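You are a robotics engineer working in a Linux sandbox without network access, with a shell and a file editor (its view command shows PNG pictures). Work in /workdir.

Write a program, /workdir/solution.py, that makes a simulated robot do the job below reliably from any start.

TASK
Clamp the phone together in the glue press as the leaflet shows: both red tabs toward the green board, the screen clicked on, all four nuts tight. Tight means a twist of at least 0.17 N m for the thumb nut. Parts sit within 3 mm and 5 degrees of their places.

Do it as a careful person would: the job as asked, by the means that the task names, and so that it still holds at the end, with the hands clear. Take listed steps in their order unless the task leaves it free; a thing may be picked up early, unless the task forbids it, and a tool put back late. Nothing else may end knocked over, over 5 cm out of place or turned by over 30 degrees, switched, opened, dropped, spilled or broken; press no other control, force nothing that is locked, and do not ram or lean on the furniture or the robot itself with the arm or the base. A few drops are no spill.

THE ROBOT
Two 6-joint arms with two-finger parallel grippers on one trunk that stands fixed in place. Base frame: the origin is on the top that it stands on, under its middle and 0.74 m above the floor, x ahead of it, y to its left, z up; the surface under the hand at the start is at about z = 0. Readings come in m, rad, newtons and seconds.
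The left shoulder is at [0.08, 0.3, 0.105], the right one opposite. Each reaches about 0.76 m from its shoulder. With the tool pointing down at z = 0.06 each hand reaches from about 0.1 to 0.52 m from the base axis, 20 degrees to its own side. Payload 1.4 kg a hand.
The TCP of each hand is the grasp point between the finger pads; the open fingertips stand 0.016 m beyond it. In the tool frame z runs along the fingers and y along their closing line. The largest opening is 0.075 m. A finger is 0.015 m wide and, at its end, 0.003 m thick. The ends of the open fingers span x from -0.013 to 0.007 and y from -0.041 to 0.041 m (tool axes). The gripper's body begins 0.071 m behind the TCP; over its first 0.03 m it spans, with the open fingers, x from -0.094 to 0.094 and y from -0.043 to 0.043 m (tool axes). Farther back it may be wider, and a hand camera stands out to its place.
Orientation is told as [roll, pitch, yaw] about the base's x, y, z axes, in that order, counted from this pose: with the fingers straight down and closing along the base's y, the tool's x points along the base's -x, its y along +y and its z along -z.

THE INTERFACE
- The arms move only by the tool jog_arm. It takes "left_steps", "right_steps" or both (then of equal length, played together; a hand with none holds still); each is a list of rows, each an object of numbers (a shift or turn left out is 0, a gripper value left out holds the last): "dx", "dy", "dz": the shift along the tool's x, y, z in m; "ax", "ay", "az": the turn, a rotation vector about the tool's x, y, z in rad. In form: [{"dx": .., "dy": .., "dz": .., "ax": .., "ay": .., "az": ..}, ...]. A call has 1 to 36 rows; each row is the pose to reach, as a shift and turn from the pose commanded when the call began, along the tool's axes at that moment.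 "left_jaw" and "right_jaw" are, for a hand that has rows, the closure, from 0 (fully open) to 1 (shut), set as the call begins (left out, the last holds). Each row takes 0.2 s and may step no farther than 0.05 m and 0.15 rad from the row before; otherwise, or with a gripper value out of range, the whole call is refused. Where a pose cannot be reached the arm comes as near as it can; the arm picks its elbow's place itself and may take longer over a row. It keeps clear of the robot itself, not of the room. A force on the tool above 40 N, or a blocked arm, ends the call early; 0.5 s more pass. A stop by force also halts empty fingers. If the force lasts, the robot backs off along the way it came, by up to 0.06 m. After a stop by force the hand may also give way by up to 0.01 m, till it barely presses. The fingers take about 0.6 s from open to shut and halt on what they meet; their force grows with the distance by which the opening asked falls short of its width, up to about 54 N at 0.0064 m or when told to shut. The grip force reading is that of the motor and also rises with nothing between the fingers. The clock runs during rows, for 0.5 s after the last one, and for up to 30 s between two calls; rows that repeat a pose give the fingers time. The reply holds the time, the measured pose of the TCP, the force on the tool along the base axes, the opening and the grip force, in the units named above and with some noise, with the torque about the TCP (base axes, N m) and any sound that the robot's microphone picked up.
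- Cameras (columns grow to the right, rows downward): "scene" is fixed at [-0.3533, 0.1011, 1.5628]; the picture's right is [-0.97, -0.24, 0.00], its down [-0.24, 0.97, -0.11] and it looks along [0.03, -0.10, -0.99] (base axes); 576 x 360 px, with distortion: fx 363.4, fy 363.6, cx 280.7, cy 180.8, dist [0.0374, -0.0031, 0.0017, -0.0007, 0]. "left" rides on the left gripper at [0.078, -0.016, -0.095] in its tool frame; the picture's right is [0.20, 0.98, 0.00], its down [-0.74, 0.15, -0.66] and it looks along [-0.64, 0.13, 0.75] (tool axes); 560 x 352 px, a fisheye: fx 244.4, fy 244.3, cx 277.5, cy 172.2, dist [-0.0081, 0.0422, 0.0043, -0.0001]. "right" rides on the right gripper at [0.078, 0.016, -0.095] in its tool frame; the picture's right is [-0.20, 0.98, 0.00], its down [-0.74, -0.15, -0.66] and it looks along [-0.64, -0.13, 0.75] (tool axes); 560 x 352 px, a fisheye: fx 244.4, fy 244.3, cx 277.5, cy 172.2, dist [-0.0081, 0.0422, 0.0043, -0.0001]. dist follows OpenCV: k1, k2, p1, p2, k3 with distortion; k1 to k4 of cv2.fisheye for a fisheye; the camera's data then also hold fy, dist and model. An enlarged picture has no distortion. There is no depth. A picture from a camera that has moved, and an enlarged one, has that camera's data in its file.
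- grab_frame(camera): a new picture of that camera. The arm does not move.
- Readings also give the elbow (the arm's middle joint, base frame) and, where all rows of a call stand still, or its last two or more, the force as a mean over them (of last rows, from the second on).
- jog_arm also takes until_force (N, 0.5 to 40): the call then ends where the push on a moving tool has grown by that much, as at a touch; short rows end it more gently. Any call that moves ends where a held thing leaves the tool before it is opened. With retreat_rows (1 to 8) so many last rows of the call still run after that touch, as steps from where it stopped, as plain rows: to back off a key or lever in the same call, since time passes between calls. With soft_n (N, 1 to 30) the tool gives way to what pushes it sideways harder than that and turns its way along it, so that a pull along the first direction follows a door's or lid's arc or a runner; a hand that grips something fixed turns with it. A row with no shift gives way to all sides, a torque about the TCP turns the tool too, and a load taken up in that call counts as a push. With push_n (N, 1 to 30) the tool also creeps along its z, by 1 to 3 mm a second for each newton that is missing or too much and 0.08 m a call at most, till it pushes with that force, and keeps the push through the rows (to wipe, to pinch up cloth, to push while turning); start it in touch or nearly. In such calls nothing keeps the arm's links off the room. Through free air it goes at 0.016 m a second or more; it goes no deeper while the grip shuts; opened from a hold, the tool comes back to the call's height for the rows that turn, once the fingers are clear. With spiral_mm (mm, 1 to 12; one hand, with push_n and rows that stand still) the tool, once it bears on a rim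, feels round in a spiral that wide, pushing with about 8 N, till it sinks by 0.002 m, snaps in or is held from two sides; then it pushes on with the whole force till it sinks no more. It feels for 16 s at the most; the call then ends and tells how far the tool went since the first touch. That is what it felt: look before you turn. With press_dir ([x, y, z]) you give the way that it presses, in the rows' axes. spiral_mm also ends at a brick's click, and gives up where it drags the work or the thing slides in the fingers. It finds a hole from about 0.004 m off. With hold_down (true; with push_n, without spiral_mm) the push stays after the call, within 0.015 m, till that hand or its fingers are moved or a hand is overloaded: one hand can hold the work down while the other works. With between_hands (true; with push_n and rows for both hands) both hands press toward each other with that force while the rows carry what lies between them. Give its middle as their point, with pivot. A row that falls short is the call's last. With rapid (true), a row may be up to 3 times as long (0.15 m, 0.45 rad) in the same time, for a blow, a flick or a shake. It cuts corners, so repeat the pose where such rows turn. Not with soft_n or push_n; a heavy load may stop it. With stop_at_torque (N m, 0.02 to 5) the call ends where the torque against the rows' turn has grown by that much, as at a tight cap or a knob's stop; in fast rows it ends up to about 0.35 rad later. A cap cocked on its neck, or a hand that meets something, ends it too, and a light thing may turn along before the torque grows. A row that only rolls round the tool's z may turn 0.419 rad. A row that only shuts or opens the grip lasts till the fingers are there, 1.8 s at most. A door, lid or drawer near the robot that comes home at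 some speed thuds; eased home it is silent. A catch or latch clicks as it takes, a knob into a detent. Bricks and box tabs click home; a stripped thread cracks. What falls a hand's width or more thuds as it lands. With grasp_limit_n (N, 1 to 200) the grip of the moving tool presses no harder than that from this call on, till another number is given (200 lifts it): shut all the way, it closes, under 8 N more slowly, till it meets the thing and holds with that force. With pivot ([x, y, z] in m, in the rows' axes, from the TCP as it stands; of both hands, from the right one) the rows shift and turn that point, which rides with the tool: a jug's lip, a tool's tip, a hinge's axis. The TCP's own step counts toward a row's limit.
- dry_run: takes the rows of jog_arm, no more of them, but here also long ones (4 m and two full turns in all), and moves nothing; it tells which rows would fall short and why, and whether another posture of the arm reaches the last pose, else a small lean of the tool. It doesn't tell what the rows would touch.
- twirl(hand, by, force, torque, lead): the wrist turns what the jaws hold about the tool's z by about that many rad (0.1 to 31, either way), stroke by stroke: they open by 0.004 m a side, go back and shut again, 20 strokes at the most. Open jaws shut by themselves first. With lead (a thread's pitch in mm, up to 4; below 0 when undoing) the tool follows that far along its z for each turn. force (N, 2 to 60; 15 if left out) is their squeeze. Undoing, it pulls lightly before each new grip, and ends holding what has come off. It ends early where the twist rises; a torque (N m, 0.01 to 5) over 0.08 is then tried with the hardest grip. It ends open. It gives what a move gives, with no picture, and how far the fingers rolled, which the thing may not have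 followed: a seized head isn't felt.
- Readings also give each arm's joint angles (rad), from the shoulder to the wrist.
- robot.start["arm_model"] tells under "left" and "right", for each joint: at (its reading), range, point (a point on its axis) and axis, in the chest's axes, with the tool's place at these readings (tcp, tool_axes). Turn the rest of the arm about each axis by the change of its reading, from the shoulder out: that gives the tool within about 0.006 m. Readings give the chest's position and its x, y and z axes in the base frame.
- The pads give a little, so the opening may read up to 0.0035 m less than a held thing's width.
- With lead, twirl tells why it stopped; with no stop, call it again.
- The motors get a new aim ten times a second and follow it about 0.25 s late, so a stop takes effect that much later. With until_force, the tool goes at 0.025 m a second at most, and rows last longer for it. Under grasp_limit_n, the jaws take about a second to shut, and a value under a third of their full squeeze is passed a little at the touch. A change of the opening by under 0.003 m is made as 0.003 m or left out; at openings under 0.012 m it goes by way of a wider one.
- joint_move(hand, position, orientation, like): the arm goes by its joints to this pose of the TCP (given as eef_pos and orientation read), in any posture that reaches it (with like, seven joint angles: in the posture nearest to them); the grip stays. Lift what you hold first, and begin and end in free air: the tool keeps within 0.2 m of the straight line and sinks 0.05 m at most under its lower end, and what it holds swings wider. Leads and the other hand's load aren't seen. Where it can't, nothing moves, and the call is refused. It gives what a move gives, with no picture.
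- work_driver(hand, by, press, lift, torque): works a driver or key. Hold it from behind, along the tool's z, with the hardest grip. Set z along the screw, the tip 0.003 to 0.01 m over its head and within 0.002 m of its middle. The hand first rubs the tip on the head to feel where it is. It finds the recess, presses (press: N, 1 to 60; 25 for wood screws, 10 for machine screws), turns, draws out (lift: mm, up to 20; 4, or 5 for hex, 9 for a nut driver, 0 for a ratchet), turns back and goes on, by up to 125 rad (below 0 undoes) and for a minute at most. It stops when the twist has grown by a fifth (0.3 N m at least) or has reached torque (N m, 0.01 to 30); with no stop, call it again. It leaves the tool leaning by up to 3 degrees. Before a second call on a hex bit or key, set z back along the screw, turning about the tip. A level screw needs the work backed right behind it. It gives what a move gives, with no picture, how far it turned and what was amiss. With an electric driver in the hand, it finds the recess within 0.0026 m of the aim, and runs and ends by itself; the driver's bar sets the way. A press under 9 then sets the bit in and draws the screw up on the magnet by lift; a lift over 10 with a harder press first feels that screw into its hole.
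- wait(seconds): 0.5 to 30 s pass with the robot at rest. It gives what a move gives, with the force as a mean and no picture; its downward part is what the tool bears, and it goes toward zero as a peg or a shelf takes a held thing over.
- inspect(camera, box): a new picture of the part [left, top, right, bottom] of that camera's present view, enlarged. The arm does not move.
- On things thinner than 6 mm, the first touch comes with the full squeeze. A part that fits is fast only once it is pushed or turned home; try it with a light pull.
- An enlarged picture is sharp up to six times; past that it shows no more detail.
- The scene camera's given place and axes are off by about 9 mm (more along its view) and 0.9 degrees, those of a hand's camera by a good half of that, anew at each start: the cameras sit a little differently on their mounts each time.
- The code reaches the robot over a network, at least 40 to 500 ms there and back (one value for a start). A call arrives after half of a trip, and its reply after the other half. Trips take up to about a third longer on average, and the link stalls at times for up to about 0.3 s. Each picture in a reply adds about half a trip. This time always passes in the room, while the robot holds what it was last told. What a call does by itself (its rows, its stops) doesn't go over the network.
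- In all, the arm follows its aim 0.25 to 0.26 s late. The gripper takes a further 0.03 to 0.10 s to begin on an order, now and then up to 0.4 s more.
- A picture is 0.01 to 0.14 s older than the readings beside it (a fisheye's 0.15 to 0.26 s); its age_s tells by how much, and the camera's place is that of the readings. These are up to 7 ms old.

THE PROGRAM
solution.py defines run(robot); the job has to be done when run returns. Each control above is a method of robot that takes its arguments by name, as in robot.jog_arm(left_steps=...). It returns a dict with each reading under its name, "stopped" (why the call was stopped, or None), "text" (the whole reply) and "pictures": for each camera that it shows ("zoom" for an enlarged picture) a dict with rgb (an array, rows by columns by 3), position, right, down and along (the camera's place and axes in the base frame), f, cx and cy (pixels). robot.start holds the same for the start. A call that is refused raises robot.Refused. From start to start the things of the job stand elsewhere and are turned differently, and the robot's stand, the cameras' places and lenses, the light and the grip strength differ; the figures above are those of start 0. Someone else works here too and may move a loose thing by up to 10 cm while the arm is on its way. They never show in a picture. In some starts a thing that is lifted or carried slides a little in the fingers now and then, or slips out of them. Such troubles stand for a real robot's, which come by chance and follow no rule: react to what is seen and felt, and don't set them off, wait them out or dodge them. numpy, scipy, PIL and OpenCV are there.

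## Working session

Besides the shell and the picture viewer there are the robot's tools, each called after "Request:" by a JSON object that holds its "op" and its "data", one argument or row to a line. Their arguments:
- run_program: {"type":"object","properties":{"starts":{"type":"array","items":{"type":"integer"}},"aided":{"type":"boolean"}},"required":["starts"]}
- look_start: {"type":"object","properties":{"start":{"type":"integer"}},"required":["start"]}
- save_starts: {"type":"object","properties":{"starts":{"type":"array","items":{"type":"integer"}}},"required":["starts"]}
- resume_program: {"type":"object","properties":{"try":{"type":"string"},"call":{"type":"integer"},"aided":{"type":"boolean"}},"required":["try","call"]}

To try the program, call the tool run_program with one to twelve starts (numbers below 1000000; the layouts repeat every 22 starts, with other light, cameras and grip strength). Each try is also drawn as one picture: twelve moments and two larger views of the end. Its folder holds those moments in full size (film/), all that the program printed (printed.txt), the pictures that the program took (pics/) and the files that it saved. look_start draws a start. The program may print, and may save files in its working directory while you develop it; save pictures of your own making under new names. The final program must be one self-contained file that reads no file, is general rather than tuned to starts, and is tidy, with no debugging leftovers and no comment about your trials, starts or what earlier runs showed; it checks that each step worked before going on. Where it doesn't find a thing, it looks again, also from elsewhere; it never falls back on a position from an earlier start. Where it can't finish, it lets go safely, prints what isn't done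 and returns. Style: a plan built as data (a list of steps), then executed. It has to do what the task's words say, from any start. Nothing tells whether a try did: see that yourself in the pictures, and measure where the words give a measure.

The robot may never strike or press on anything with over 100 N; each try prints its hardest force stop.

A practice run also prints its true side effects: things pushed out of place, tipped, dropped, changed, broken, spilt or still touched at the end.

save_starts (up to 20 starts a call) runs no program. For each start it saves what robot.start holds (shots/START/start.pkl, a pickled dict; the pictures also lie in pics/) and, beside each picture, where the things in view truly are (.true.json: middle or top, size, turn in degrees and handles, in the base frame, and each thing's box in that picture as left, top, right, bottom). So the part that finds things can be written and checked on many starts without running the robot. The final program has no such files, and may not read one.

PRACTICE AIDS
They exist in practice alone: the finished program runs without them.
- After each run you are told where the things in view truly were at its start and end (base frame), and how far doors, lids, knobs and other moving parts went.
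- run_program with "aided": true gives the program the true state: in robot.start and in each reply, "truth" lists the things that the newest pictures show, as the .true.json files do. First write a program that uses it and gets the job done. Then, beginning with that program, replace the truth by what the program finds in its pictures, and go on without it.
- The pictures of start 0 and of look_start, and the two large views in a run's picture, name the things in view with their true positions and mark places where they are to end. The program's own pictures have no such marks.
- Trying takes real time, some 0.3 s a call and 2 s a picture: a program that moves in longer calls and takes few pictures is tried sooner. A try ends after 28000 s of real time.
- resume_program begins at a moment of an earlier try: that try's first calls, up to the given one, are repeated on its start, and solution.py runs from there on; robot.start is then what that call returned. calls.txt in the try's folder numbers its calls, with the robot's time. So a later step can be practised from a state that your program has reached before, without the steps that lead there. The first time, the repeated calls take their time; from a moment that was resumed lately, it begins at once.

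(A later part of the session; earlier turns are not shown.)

View /workdir/tmp/a.png

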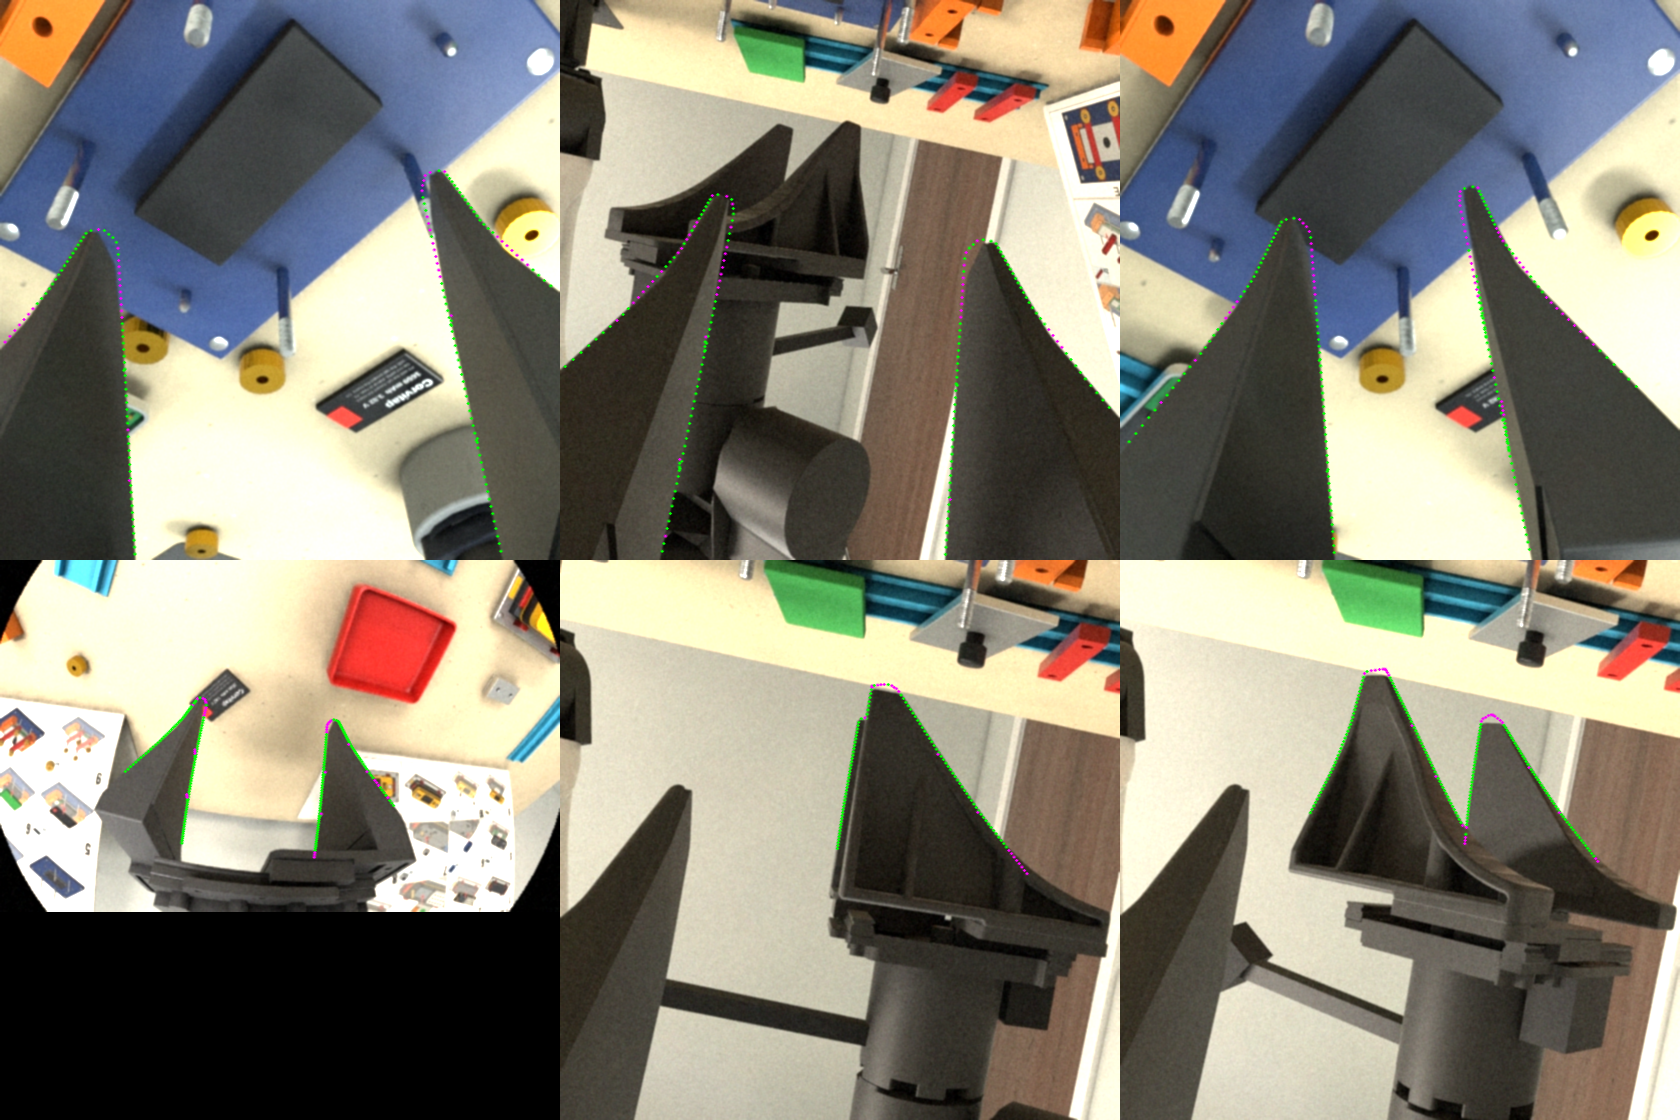

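```bash
cd /workdir; ls; ls dev tmp runs; wc -l dev/*.py tmp/*.py; cat dev/p0_geom.py dev/p1_model.py
```

```text
dev
pics
runs
shots
solution.py
start0
tmp
dev:
base.py
e1.py
e2.py
e3.py
e4.py
lab.py
p0_geom.py
p1_model.py
p3_vision.py

runs:
002_start1
003_start0
004_start0
005_start0
006_start0
007_start22

tmp:
a.png
b.png
base1.py
base2.py
base_poses.pkl
base_poses2.pkl
bp.py
cal1.py
cal2.py
dump.py
fing.py
m_left0.png
m_left1.png
m_right0.png
m_right1.png
m_scene0.png
m_scene1.png
mont.py
o1.py
o2.py
parts1.py
parts2.pkl
parts2.py
plot.py
reach.py
steps.py
tile.py
   66 dev/base.py
   23 dev/e1.py
   22 dev/e2.py
   32 dev/e3.py
   24 dev/e4.py
   58 dev/lab.py
   77 dev/p0_geom.py
  110 dev/p1_model.py
  185 dev/p3_vision.py
   16 tmp/base1.py
   17 tmp/base2.py
    9 tmp/bp.py
   35 tmp/cal1.py
   21 tmp/cal2.py
    3 tmp/dump.py
   26 tmp/fing.py
   16 tmp/mont.py
   11 tmp/o1.py
    8 tmp/o2.py
   31 tmp/parts1.py
   34 tmp/parts2.py
   13 tmp/plot.py
   13 tmp/reach.py
   12 tmp/steps.py
   14 tmp/tile.py
  876 total
"""Assemble the phone in the glue press, step by step as the leaflet shows.

Every part has a small solid model whose edges are fitted to the pictures. The press is the
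reference: each picture of it also refines a model of the errors in that arm's readings.
Poses are 4 x 4 matrices in the robot's base frame; lengths are in m unless they are marked mm.
"""
import itertools

import cv2
import numpy as np
from scipy.spatial import ConvexHull
from scipy.spatial.transform import Rotation

MM = 0.001
HANDS = ("left", "right")


# ---------------------------------------------------------------- poses

def rotation(vector):
    return cv2.Rodrigues(np.asarray(vector, float))[0]


def rotation_vector(matrix):
    return Rotation.from_matrix(matrix[:3, :3]).as_rotvec()


def frame(position=(0, 0, 0), axes=None):
    pose = np.eye(4)
    pose[:3, 3] = position
    if axes is not None:
        pose[:3, :3] = axes
    return pose


def flat(x=0.0, y=0.0, z=0.0, yaw=0.0):
    return frame((x, y, z), rotation((0, 0, yaw)))


def inverse(pose):
    return frame(-pose[:3, :3].T @ pose[:3, 3], pose[:3, :3].T)


def carry(pose, points):
    return np.asarray(points) @ pose[:3, :3].T + pose[:3, 3]


def nudged(pose, step):
    """The pose shifted, and turned about its own origin, along the outer axes."""
    return frame(pose[:3, 3] + step[:3], rotation(step[3:]) @ pose[:3, :3])


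def gap(pose, origin):
    """The step that nudges origin onto pose."""
    return np.r_[pose[:3, 3] - origin[:3, 3], rotation_vector(pose[:3, :3] @ origin[:3, :3].T)]


def raised(pose, height):
    return flat(z=height) @ pose


def yaw_of(pose):
    return np.arctan2(pose[1, 0], pose[0, 0])


def tilt_of(pose):
    return np.arccos(np.clip(abs(pose[2, 2]), 0, 1))


def norm(vector):
    return np.linalg.norm(vector, axis=-1)


def unit(vector):
    return vector / np.maximum(norm(vector), 1e-12)[..., None]


# ---------------------------------------------------------------- solid models

class Solid:
    """A convex piece, given by its corners in mm.

    edges tells which of its edges pictures show well: "outline", "upper" (the outline without
    its foot), "top" (the rim of its upper face) or "none". A solid that is not opaque is only a
    mark on another one.
    """

    def __init__(self, corners, colour, edges="outline", opaque=True):
        self.corners = np.array(corners, float) * MM
        self.colour, self.edges, self.opaque = colour, edges, opaque
        self.hull = ConvexHull(self.corners)
        self.planes = np.unique(self.hull.equations.round(7), axis=0)

    def edge_list(self):
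        """Each edge as its two ends and the normals of the two faces that meet there."""
        normals = self.hull.equations[:, :3]
        for face, corners in enumerate(self.hull.simplices):
            for k, other in enumerate(self.hull.neighbors[face]):
                first, second = normals[face], normals[other]
                if self.edges == "top":
                    wanted = first[2] > 0.9999 >= second[2]
                else:
                    wanted = self.edges != "none" and face < other and first @ second < 0.99999
                    wanted &= self.edges == "outline" or min(first[2], second[2]) > -0.9
                if wanted:
                    yield *self.corners[np.delete(corners, k)], first, second


class Model:
    """Solids joined to one rigid thing, with points sampled along their edges."""

    def __init__(self, solids, spacing=2.0):
        self.solids = solids
        opaque = [s for s in solids if s.opaque]
        self.planes = np.vstack([s.planes for s in opaque])
        self.first_plane = np.cumsum([0] + [len(s.planes) for s in opaque[:-1]])
        self.solid_colours = np.array([s.colour for s in opaque])
        self.corners = np.vstack([s.corners for s in opaque])
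        self.middle = (self.corners.min(0) + self.corners.max(0)) / 2
        self.radius = norm(self.corners - self.middle).max()
        rows, colours = [], []
        for index, solid in enumerate(solids):
            for a, b, first, second in solid.edge_list():
                length = norm(b - a)
                count = max(1, int(length / MM / spacing)) if length > 0.25 * spacing * MM else 0
                inward = [np.cross(n, b - a) / length for n in (first, second)]
                inward = [d * -np.sign(d @ n) for d, n in zip(inward, (second, first))]
                for share in (np.arange(count) + 0.5) / max(count, 1):
                    rows.append(np.r_[a + share * (b - a), (b - a) / length, first, second,
                                      inward[0], inward[1], solid.edges == "top", index])
                    colours.append(solid.colour)
        rows = np.array(rows).reshape(-1, 20)
        self.points, self.tangents = rows[:, 0:3], rows[:, 3:6]
        self.normals, self.inward = (rows[:, 6:9], rows[:, 9:12]), (rows[:, 12:15], rows[:, 15:18])
        self.rim, self.owner, self.colours = rows[:, 18] > 0, rows[:, 19].astype(int), np.array(colours)

    def cast(self, eye, rays):
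        """For rays from eye (own frame): the way to the first hit in ray lengths, and its colour."""
        slope = (rays @ self.planes[:, :3].T).astype(np.float32)
        slope[slope == 0] = 1e-12
        way = -(self.planes[:, :3] @ eye + self.planes[:, 3]).astype(np.float32) / slope
        enter = np.maximum.reduceat(np.where(slope < 0, way, -np.inf), self.first_plane, axis=1)
        leave = np.minimum.reduceat(np.where(slope > 0, way, np.inf), self.first_plane, axis=1)
        enter[(enter > leave) | (enter <= 0)] = np.inf
        return enter.min(1), self.solid_colours[enter.argmin(1)]


def rectangle(length, width, x=0.0, y=0.0, round_by=0.0):
    centres = [(x + sx * (length / 2 - round_by), y + sy * (width / 2 - round_by))
               for sx, sy in ((1, 1), (-1, 1), (-1, -1), (1, -1))]
    if not round_by:
        return np.array(centres)
    return np.array([np.add(c, round_by * np.array([np.cos(a), np.sin(a)]))
                     for k, c in enumerate(centres) for a in (k + np.linspace(0, 1, 6)) * np.pi / 2])


def octagon(length, width, cut):
    return np.vstack([rectangle(length, width - 2 * cut), rectangle(length - 2 * cut, width)])


def circle(diameter, x=0.0, y=0.0, sides=16):
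    angles = np.arange(sides) * 2 * np.pi / sides
    radius = diameter / (1 + np.cos(np.pi / sides))
    return np.c_[x + radius * np.cos(angles), y + radius * np.sin(angles)]


def layers(*outlines):
    """Corners from (outline, height) pairs."""
    return np.vstack([np.c_[outline, np.full(len(outline), z)] for outline, z in outlines])


def prism(outline, bottom, top, colour, edges="outline"):
    return Solid(layers((outline, bottom), (outline, top)), colour, edges)


def slab(length, width, bottom, top, round_by, colour, edges="outline"):
    """A box whose upper and upright edges are rounded."""
    turns = np.array([0, 0.4, 0.7, 1]) * np.pi / 2
    insets, drops = round_by * (1 - np.cos(turns)), round_by * (1 - np.sin(turns))
    rings = [(octagon(length - 2 * i, width - 2 * i, 0.6 * round_by), top - d) for i, d in zip(insets, drops)]
    return Solid(layers((rings[0][0], bottom), *rings), colour, edges)


def mark(outline, height, colour):
    return Solid(layers((outline, height), (outline, height + 0.02)), colour, "top", opaque=False)
```

```bash
cd /workdir; cat dev/p3_vision.py dev/lab.py dev/base.py
```

```text
# ---------------------------------------------------------------- pictures

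HUES = {"red": (357, 13, 0.5), "orange": (25, 10, 0.6), "brass": (45, 11, 0.58),
        "green": (130, 35, 0.3), "teal": (194, 12, 0.45), "blue": (224, 19, 0.27)}


def ramp(value, low, high):
    return np.clip((value - low) / (high - low), 0, 1)


class View:
    """One picture, and where its camera stood."""

    def __init__(self, picture, pose=None):
        self.image = cv2.GaussianBlur(picture["rgb"].astype(np.float32), (0, 0), 0.7)
        self.f, self.centre = picture["f"], np.array([picture["cx"], picture["cy"]]) - 0.5
        self.fisheye = picture["dist"] if picture.get("model") == "fisheye" else None
        self.pose = camera_pose(picture) if pose is None else pose
        self.size = np.array(self.image.shape[1::-1])
        self.hsv = cv2.cvtColor(self.image, cv2.COLOR_RGB2HSV)
        self.shades = {}

    def pixels(self, plane):
        """Pixels of points on the plane at unit distance before the camera."""
        if self.fisheye is not None:
            plane = fisheye_bend(plane, self.fisheye)
        return plane * self.f + self.centre

    def project(self, points):
        local = carry(inverse(self.pose), points)
        return self.pixels(local[..., :2] / np.maximum(local[..., 2:], 1e-4))

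    def shows(self, pixels, margin=2):
        inside = np.all((pixels > margin) & (pixels < self.size - 1 - margin), axis=-1)
        return inside if self.fisheye is None else inside & (norm(pixels - self.centre) < 1.12 * self.f)

    def shade(self, colour):
        """How much each pixel looks like that colour, from 0 to 1."""
        if colour not in self.shades:
            hue, saturation, value = np.moveaxis(self.hsv, 2, 0)
            if colour in HUES:
                middle, spread, least = HUES[colour]
                off = np.abs((hue - middle + 180) % 360 - 180)
                shade = (ramp(off, spread * 1.2, spread * 0.8) * ramp(saturation, least - 0.08, least + 0.08)
                         * ramp(value, 18, 30))
            elif colour == "black":
                shade = ramp(value, 75, 50) * ramp(saturation * value, 24, 14)
            elif colour == "grey":
                shade = ramp(value, 60, 85) * ramp(saturation, 0.2, 0.12)
            else:
                shade = np.zeros_like(hue)
            self.shades[colour] = shade.astype(np.float32)
        return self.shades[colour]


def camera_pose(picture):
    left, _, right = np.linalg.svd(np.c_[picture["right"], picture["down"], picture["along"]])
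    return frame(picture["position"], left @ right)


def fisheye_bend(plane, dist):
    radius = np.maximum(norm(plane), 1e-9)
    angle = np.arctan(radius)
    return plane * (angle * np.polyval([*dist[::-1], 1], angle ** 2) / radius)[..., None]


def sample(image, pixels):
    pixels = pixels.astype(np.float32)
    return cv2.remap(image, pixels[..., 0], pixels[..., 1], cv2.INTER_LINEAR, borderMode=cv2.BORDER_REPLICATE)


def first_hits(camera, plane, scene):
    """Depth and colour of what the rays through these points meet first; scene holds (model, pose)."""
    rays = np.c_[plane, np.ones(len(plane))]
    depth, colour = np.full(len(rays), np.inf), np.full(len(rays), "", "U8")
    for model, pose in scene:
        local = inverse(pose) @ camera
        eye, turned = local[:3, 3], rays @ local[:3, :3].T
        near = np.flatnonzero(norm(np.cross(unit(turned), model.middle - eye)) < model.radius)
        if len(near):
            way, met = model.cast(eye, turned[near])
            closer = way < depth[near]
            depth[near[closer]], colour[near[closer]] = way[closer], met[closer]
    return depth, colour


def visible_edges(view, model, pose, scene):
    """The model's edge points that the view should show: index, place and outward normal."""
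    local = inverse(view.pose) @ pose
    eye = inverse(local)[:3, 3]
    facing = [np.sum(n * unit(eye - model.points), 1) for n in model.normals]
    index = np.flatnonzero(np.where(model.rim, facing[0] > 0.15, (facing[0] > 0) != (facing[1] > 0)))
    points = carry(local, model.points[index])
    plane = points[:, :2] / np.maximum(points[:, 2:], 1e-4)
    keep = (points[:, 2] > 0.02) & view.shows(view.pixels(plane), 4)
    index, points, plane = index[keep], points[keep], plane[keep]

    def seen(directions):
        turned = directions @ local[:3, :3].T
        return turned[:, :2] - plane * turned[:, 2:]

    along = seen(model.tangents[index])
    normal = unit(along[:, ::-1] * [1, -1])
    inward = np.where((facing[0][index] > 0)[:, None], model.inward[0][index], model.inward[1][index])
    normal *= -np.sign(np.sum(normal * seen(inward), 1))[:, None]
    side = normal * 2.5 / view.f
    depth, colour = first_hits(view.pose, np.vstack([plane, plane + side, plane - side]), [(model, pose)])
    depth, colour = depth.reshape(3, -1), colour.reshape(3, -1)
    keep = (depth[0] > points[:, 2] - 1.5 * MM) & (norm(along) > 0.2)
    keep &= model.rim[index] & (colour[1] != model.colours[index]) | ~model.rim[index] & (
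        (colour[1] != model.colours[index]) & (depth[1] > points[:, 2] - 8 * MM))
    if scene:
        depth, colour = first_hits(view.pose, np.vstack([plane + 2 * side, plane - 2 * side]), scene)
        keep &= depth.reshape(2, -1).min(0) > points[:, 2] - 1.5 * MM
        keep &= colour[:len(plane)] != model.colours[index]
    return index[keep], plane[keep], normal[keep]


def match_edges(view, model, pose, scene, reach):
    """Looks up to reach pixels across each visible edge point for that edge in the picture.

    Gives the points' indices, their normals, how far out the edge lies and how clear it is.
    """
    index, plane, normal = visible_edges(view, model, pose, scene)
    if not len(index):
        return index, normal, np.zeros(0), np.zeros(0)
    steps = np.arange(-reach - 4, reach + 5)
    pixels = view.pixels(plane[:, None] + normal[:, None] * steps[:, None] / view.f)
    profile = sample(view.image, pixels)
    change = np.zeros(profile.shape[:2])
    change[:, 1:-1] = norm(profile[:, 2:] - profile[:, :-2]) / 2
    score = change / (change + 0.08 * norm(profile) + 3)
    for colour in set(model.colours[index]) & {*HUES, "black", "grey"}:
        rows = model.colours[index] == colour
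        shade = sample(view.shade(colour), pixels[rows])
        fall = np.zeros(shade.shape)
        fall[:, 4:-4] = (shade[:, :-8] + shade[:, 1:-7] + shade[:, 2:-6]
                         - shade[:, 8:] - shade[:, 7:-1] - shade[:, 6:-2]) / 3
        score[rows] *= (0.12 if reach > 4 else 0.5) + np.maximum(fall, 0)
    peak = (change >= np.roll(change, 1, 1)) & (change > np.roll(change, -1, 1)) & (change > 1.5)
    score *= peak * view.shows(pixels, 1) * (np.abs(steps) <= reach) * np.exp(-0.5 * (steps / reach) ** 2)
    rows, best = np.arange(len(index)), np.clip(score.argmax(1), 1, len(steps) - 2)
    before, at, after = (change[rows, best + k] for k in (-1, 0, 1))
    offset = steps[best] + np.clip(0.5 * (before - after) / np.minimum(before - 2 * at + after, -1e-6), -0.5, 0.5)
    return index, normal, offset, np.minimum(score[rows, best] / 0.25, 1)


class Fit:
    """A fitted pose, with the share and number of edge points that agree, and its information matrix."""

    def __init__(self, pose, support, count, information):
        self.pose, self.support, self.count, self.information = pose, support, count, information


def fit_pose(views, model, start, spread, scene=(), reaches=(12, 6, 3, 2), expected=None):
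    """Moves the model from start until its edges lie on the pictures' edges.

    spread is how far the pose may lie from the expected one: six standard deviations along the
    outer axes, or a covariance matrix.
    """
    pose, expected = start, start if expected is None else expected
    prior = np.linalg.inv(spread) if np.ndim(spread) == 2 else np.diag(1 / np.square(spread))
    for reach in reaches:
        slopes, offsets, clarity = [], [], []
        for view in views:
            index, normal, offset, clear = match_edges(view, model, pose, scene, reach)
            world = carry(pose, model.points[index])
            local = carry(inverse(view.pose), world)
            pull = np.c_[normal, -np.sum(normal * local[:, :2], 1) / local[:, 2]] * view.f / local[:, 2:]
            pull = pull @ view.pose[:3, :3].T
            slopes.append(np.c_[pull, np.cross(world - pose[:3, 3], pull)])
            offsets.append(offset)
            clarity.append(clear)
        slopes, offsets, clarity = np.vstack(slopes), np.concatenate(offsets), np.concatenate(clarity)
        step, rest = np.zeros(6), offsets
        for width in np.geomspace(reach * 1.5, max(1.2, reach * 0.35), 6):
            weight = clarity * np.maximum(1 - (rest / width) ** 2, 0) ** 2 / max(1.0, reach * 0.4) ** 2
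            information = slopes.T @ (slopes * weight[:, None])
            step = np.linalg.solve(information + prior, slopes.T @ (weight * offsets) + prior @ gap(expected, pose))
            rest = offsets - slopes @ step
        pose = nudged(pose, step)
    agree = (np.abs(rest) < 1.3) & (clarity > 0.25)
    return Fit(pose, agree.sum() / max(len(agree), 1), int(agree.sum()), information)


"""development helpers (not part of the solution)"""
import os,pickle,sys,time,glob,json
_D=os.path.dirname(os.path.abspath(__file__))
for _f in sorted(glob.glob(_D+'/p[0-9]*.py')): exec(compile(open(_f).read(),_f,'exec'))
np.set_printoptions(precision=4,suppress=True,linewidth=170)
def overlay(view,items,scene=(),k=1,reach=3,gain=1.3):
    im=np.clip(view.image[:,:,::-1]*gain,0,255).astype(np.uint8);im=cv2.resize(im,None,fx=k,fy=k,interpolation=cv2.INTER_CUBIC)
    for m,T in items:
        idx,n,off,cl=match_edges(view,m,T,[s for s in scene if s[1] is not T],reach)
        for p,o,c in zip(view.project(carry(T,m.points[idx])),off,cl):
            col=(0,255,0) if abs(o)<1.3 and c>.25 else (255,0,255)
            cv2.circle(im,tuple(((p+.5)*k*16-8).astype(int).tolist()),14,col,-1,cv2.LINE_AA,4)
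    return im
def tile(ims,cols,out='/workdir/tmp/a.png',size=None):
    if size: ims=[cv2.resize(a,(size,int(size*a.shape[0]/a.shape[1])),interpolation=cv2.INTER_AREA) for a in ims]
    W=max(a.shape[1] for a in ims);rows=[]
    for i in range(0,len(ims),cols):
        r=ims[i:i+cols];row=np.zeros((max(a.shape[0] for a in r),W*cols,3),np.uint8)
        for j,a in enumerate(r): row[:a.shape[0],j*W:j*W+a.shape[1]]=a
        rows.append(row)
    cv2.imwrite(out,np.vstack(rows))
def fit_params(build,par,free,obs,iters=4,verbose=True):
    """obs: list of [views,pose,spread,scene,expected(,variant)]; refines free entries of dict par"""
    from scipy.spatial import cKDTree
    for it in range(iters):
        cache={}
        def get(var):
            if var not in cache:
                m=build(par,*var);D=[];key=lambda a:np.c_[a.points,a.normals[0]*1e-3+a.normals[1]*1e-3,a.owner]
                for k in free:
                    q=dict(par);q[k]+=.01;m2=build(q,*var)
                    d,j=cKDTree(key(m2)).query(key(m));dd=(m2.points[j]-m.points)/.01
                    dd-=m.tangents*np.sum(dd*m.tangents,1)[:,None];dd[norm(dd)>3e-3]=0;D.append(dd)
                cache[var]=m,np.array(D)
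            return cache[var]
        H=np.eye(len(free))*1.;g=np.zeros(len(free));R=[]
        for o in obs:
            views,T,sp,scene,ex=o[:5];m,D=get(tuple(o[5:]));f=fit_pose(views,m,T,sp,scene,(6,4,3,2),ex);o[1]=T=f.pose
            A=[];b=[];w=[]
            for v in views:
                idx,n,off,cl=match_edges(v,m,T,scene,8 if it<iters-3 else 3);W=carry(T,m.points[idx]);L=carry(inverse(v.pose),W)
                pull=(np.c_[n,-np.sum(n*L[:,:2],1)/L[:,2]]*v.f/L[:,2:])@v.pose[:3,:3].T
                A.append(np.c_[pull,np.cross(W-T[:3,3],pull),np.einsum('kni,ni->nk',D[:,idx],pull@T[:3,:3])]);b.append(off);w.append(cl/(1+(off/(3 if it<iters-3 else .8))**2))
            A=np.vstack(A);b=np.concatenate(b);w=np.concatenate(w);N=A.T@(A*w[:,None]);r=A.T@(w*b);P=np.diag(1/np.square(sp));N[:6,:6]+=P;r[:6]+=P@gap(ex,T)
            S=N[6:,:6]@np.linalg.inv(N[:6,:6]);H+=N[6:,6:]-S@N[:6,6:];g+=r[6:]-S@r[:6];R.append(np.abs(b[w>.1]))
        d=np.linalg.solve(H,g)
        for k,x in zip(free,d): par[k]+=x
        if verbose and it in(0,iters-1): print('med %.3f'%np.median(np.concatenate(R)),' '.join('%s=%.2f(%.2f)'%(k,par[k],s) for k,s in zip(free,np.sqrt(np.diag(np.linalg.inv(H))))))
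    return par
def ortho(view,T,z,xr,yr,k=8,gamma=.6,grid=10,plane='xy'):
    xs=np.arange(xr[0],xr[1],1/k)+.5/k;ys=np.arange(yr[1],yr[0],-1/k)-.5/k;X,Y=np.meshgrid(xs,ys);Z=np.full(X.shape,z)
    P=np.stack({'xy':[X,Y,Z],'xz':[X,Z,Y],'yz':[Z,X,Y]}[plane],-1)*MM
    im=(255*(np.clip(sample(view.image,view.project(carry(T,P))),0,255)/255)**gamma)[:,:,::-1].astype(np.uint8).copy()
    for x in range(-200,200,grid):
        u=int((x-xr[0])*k);v=int((yr[1]-x)*k)
        cv2.line(im,(u,0),(u,8),(0,255,255));cv2.putText(im,str(x),(u-8,20),0,.35,(0,255,255));cv2.line(im,(0,v),(8,v),(0,255,255));cv2.putText(im,str(x),(9,v+4),0,.35,(0,255,255))
        for y in range(-200,200,grid): cv2.circle(im,(u,int((yr[1]-y)*k)),1,(0,255,255),-1)
    return im
import numpy as np, cv2, pickle, time
from scipy.spatial.transform import Rotation as Ro
np.set_printoptions(precision=4,suppress=True,linewidth=170)
DOWN=np.diag([-1.,1,-1])
def rv(v): return Ro.from_rotvec(v).as_matrix()
def lg(R): return Ro.from_matrix(R).as_rotvec()
def rpy(r,p,y): return Ro.from_euler('xyz',[r,p,y]).as_matrix()@DOWN
def torpy(R): return Ro.from_matrix(R@DOWN).as_euler('xyz')
class Kin:
    def __init__(s,m,chest=np.array([0,0,.1052])):
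        k=[0,1,3,4,5,6]
        s.P=np.array(m['point'])[k]+chest;A=np.array(m['axis'])[k];s.A=A/np.linalg.norm(A,axis=1)[:,None]
        s.q0=np.array(m['at'])[k];s.rng=np.array(m['range'])[k];s.tcp=np.array(m['tcp'])+chest
        u,_,vt=np.linalg.svd(np.array(m['tool_axes']).T);s.T=u@vt
    def fk(s,q,jac=False):
        R=np.eye(3);t=np.zeros(3);Ps=[];As=[]
        for j in range(6):
            Ps.append(R@s.P[j]+t);As.append(R@s.A[j])
            Q=cv2.Rodrigues(s.A[j]*(q[j]-s.q0[j]))[0]
            t=t+R@(s.P[j]-Q@s.P[j]);R=R@Q
        p=R@s.tcp+t;Rt=R@s.T
        if jac:
            As=np.array(As);return p,Rt,np.vstack([np.cross(As,p-np.array(Ps)).T,As.T])
        return p,Rt
    def ik(s,p,R,q):
        q=np.array(q,float)
        for i in range(60):
            pp,RR,J=s.fk(q,True);e=np.r_[p-pp,cv2.Rodrigues(R@RR.T)[0].ravel()]
            if np.abs(e).max()<1e-6:break
            d=np.linalg.solve(J.T@J+1e-5*np.eye(6),J.T@e);q+=d*min(1,.4/np.abs(d).max())
        return q,np.abs(e).max()<1e-4 and np.min(np.minimum(q-s.rng[:,0],s.rng[:,1]-q))
def Q(r,h): return np.array(r[h+'_joint angles'])[[0,1,3,4,5,6]]
def pose(r,h): return np.array(r[h+'_eef_pos']),rpy(*r[h+'_orientation'])
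class Dev:
    def __init__(s,robot):
        s.r=robot;s.last=robot.start;s.cmd={h:pose(robot.start,h) for h in('left','right')};s.log=[]
        s.kin={h:Kin(robot.start['arm_model'][h]) for h in('left','right')} if 'arm_model' in robot.start else None
    def go(s,h,p,R,v=.03,w=.12,hold=0,**kw):
        p0,R0=s.cmd[h];p=np.array(p,float);d=R0.T@(p-p0);a=lg(R0.T@R)
        n=int(max(1,np.ceil(np.linalg.norm(d)/v),np.ceil(np.linalg.norm(a)/w)))
        rows=[dict(zip(['dx','dy','dz','ax','ay','az'],map(float,np.r_[d,a]*min(1,(i+1)/n)))) for i in range(n+hold)]
        if 'jaw' in kw: kw[h+'_jaw']=kw.pop('jaw')
        r=s.r.jog_arm(**{h+'_steps':rows},**kw);s.cmd[h]=(p,R);s.last=r
        if r['stopped'] or 'reach' in r['text']: print(r['stopped'],[l for l in r['text'].split('\n') if 'reach' in l])
        return r
    def shot(s,cam,box=None,tag=''):
        r=s.r.inspect(camera=cam,box=[int(b) for b in box]) if box is not None else s.r.grab_frame(camera=cam)
        p=list(r['pictures'].values())[0];s.log.append(dict(tag=tag,cam=cam,pic=p,read={k:v for k,v in s.last.items() if k not in('pictures',)},truth=r.get('truth')))
        return p
    def save(s): pickle.dump(s.log,open('log.pkl','wb'))
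FD=np.array([-0.0081,0.0422,0.0043,-0.0001])
def fish(xy):
    xy=np.atleast_2d(xy);r=np.maximum(np.linalg.norm(xy,axis=1),1e-9);t=np.arctan(r);td=t*(1+FD[0]*t**2+FD[1]*t**4+FD[2]*t**6+FD[3]*t**8)
    return xy*(td/r)[:,None]*244.4+[277.5,172.2]
def camnom(h):
    s=1 if h=='right' else -1
    C=np.array([[-.2035*s,.9791,0],[-.7385,-.1535*s,-.6567],[-.643,-.1336*s,.7541]]).T;u,_,vt=np.linalg.svd(C)
    return np.array([.078,.016*s,-.095]),u@vt
def boxfor(d,h,c,rad):
    p,R=pose(d.last,h);t,C=camnom(h);X=(R@C).T@(np.array(c)-p-R@t);xy=X[:2]/X[2];w=rad/X[2]*.9
    u=fish(np.array([xy+[-w,0],xy+[w,0],xy+[0,-w],xy+[0,w]]))
    b=[u[0,0],u[2,1],u[1,0],u[3,1]];b=np.clip(b,0,[560,352,560,352]);b[3]=max(b[3],b[1]+12)
    return b
def viewpose(h,c,dist,yaw,pitch,roll=0,ang=.3):
    R=rv([0,0,yaw])@rpy(roll,pitch,0);t,C=camnom(h);ray=R@C@np.array([0,-np.sin(ang),np.cos(ang)])
    return np.array(c)-dist*ray-R@t,R
```

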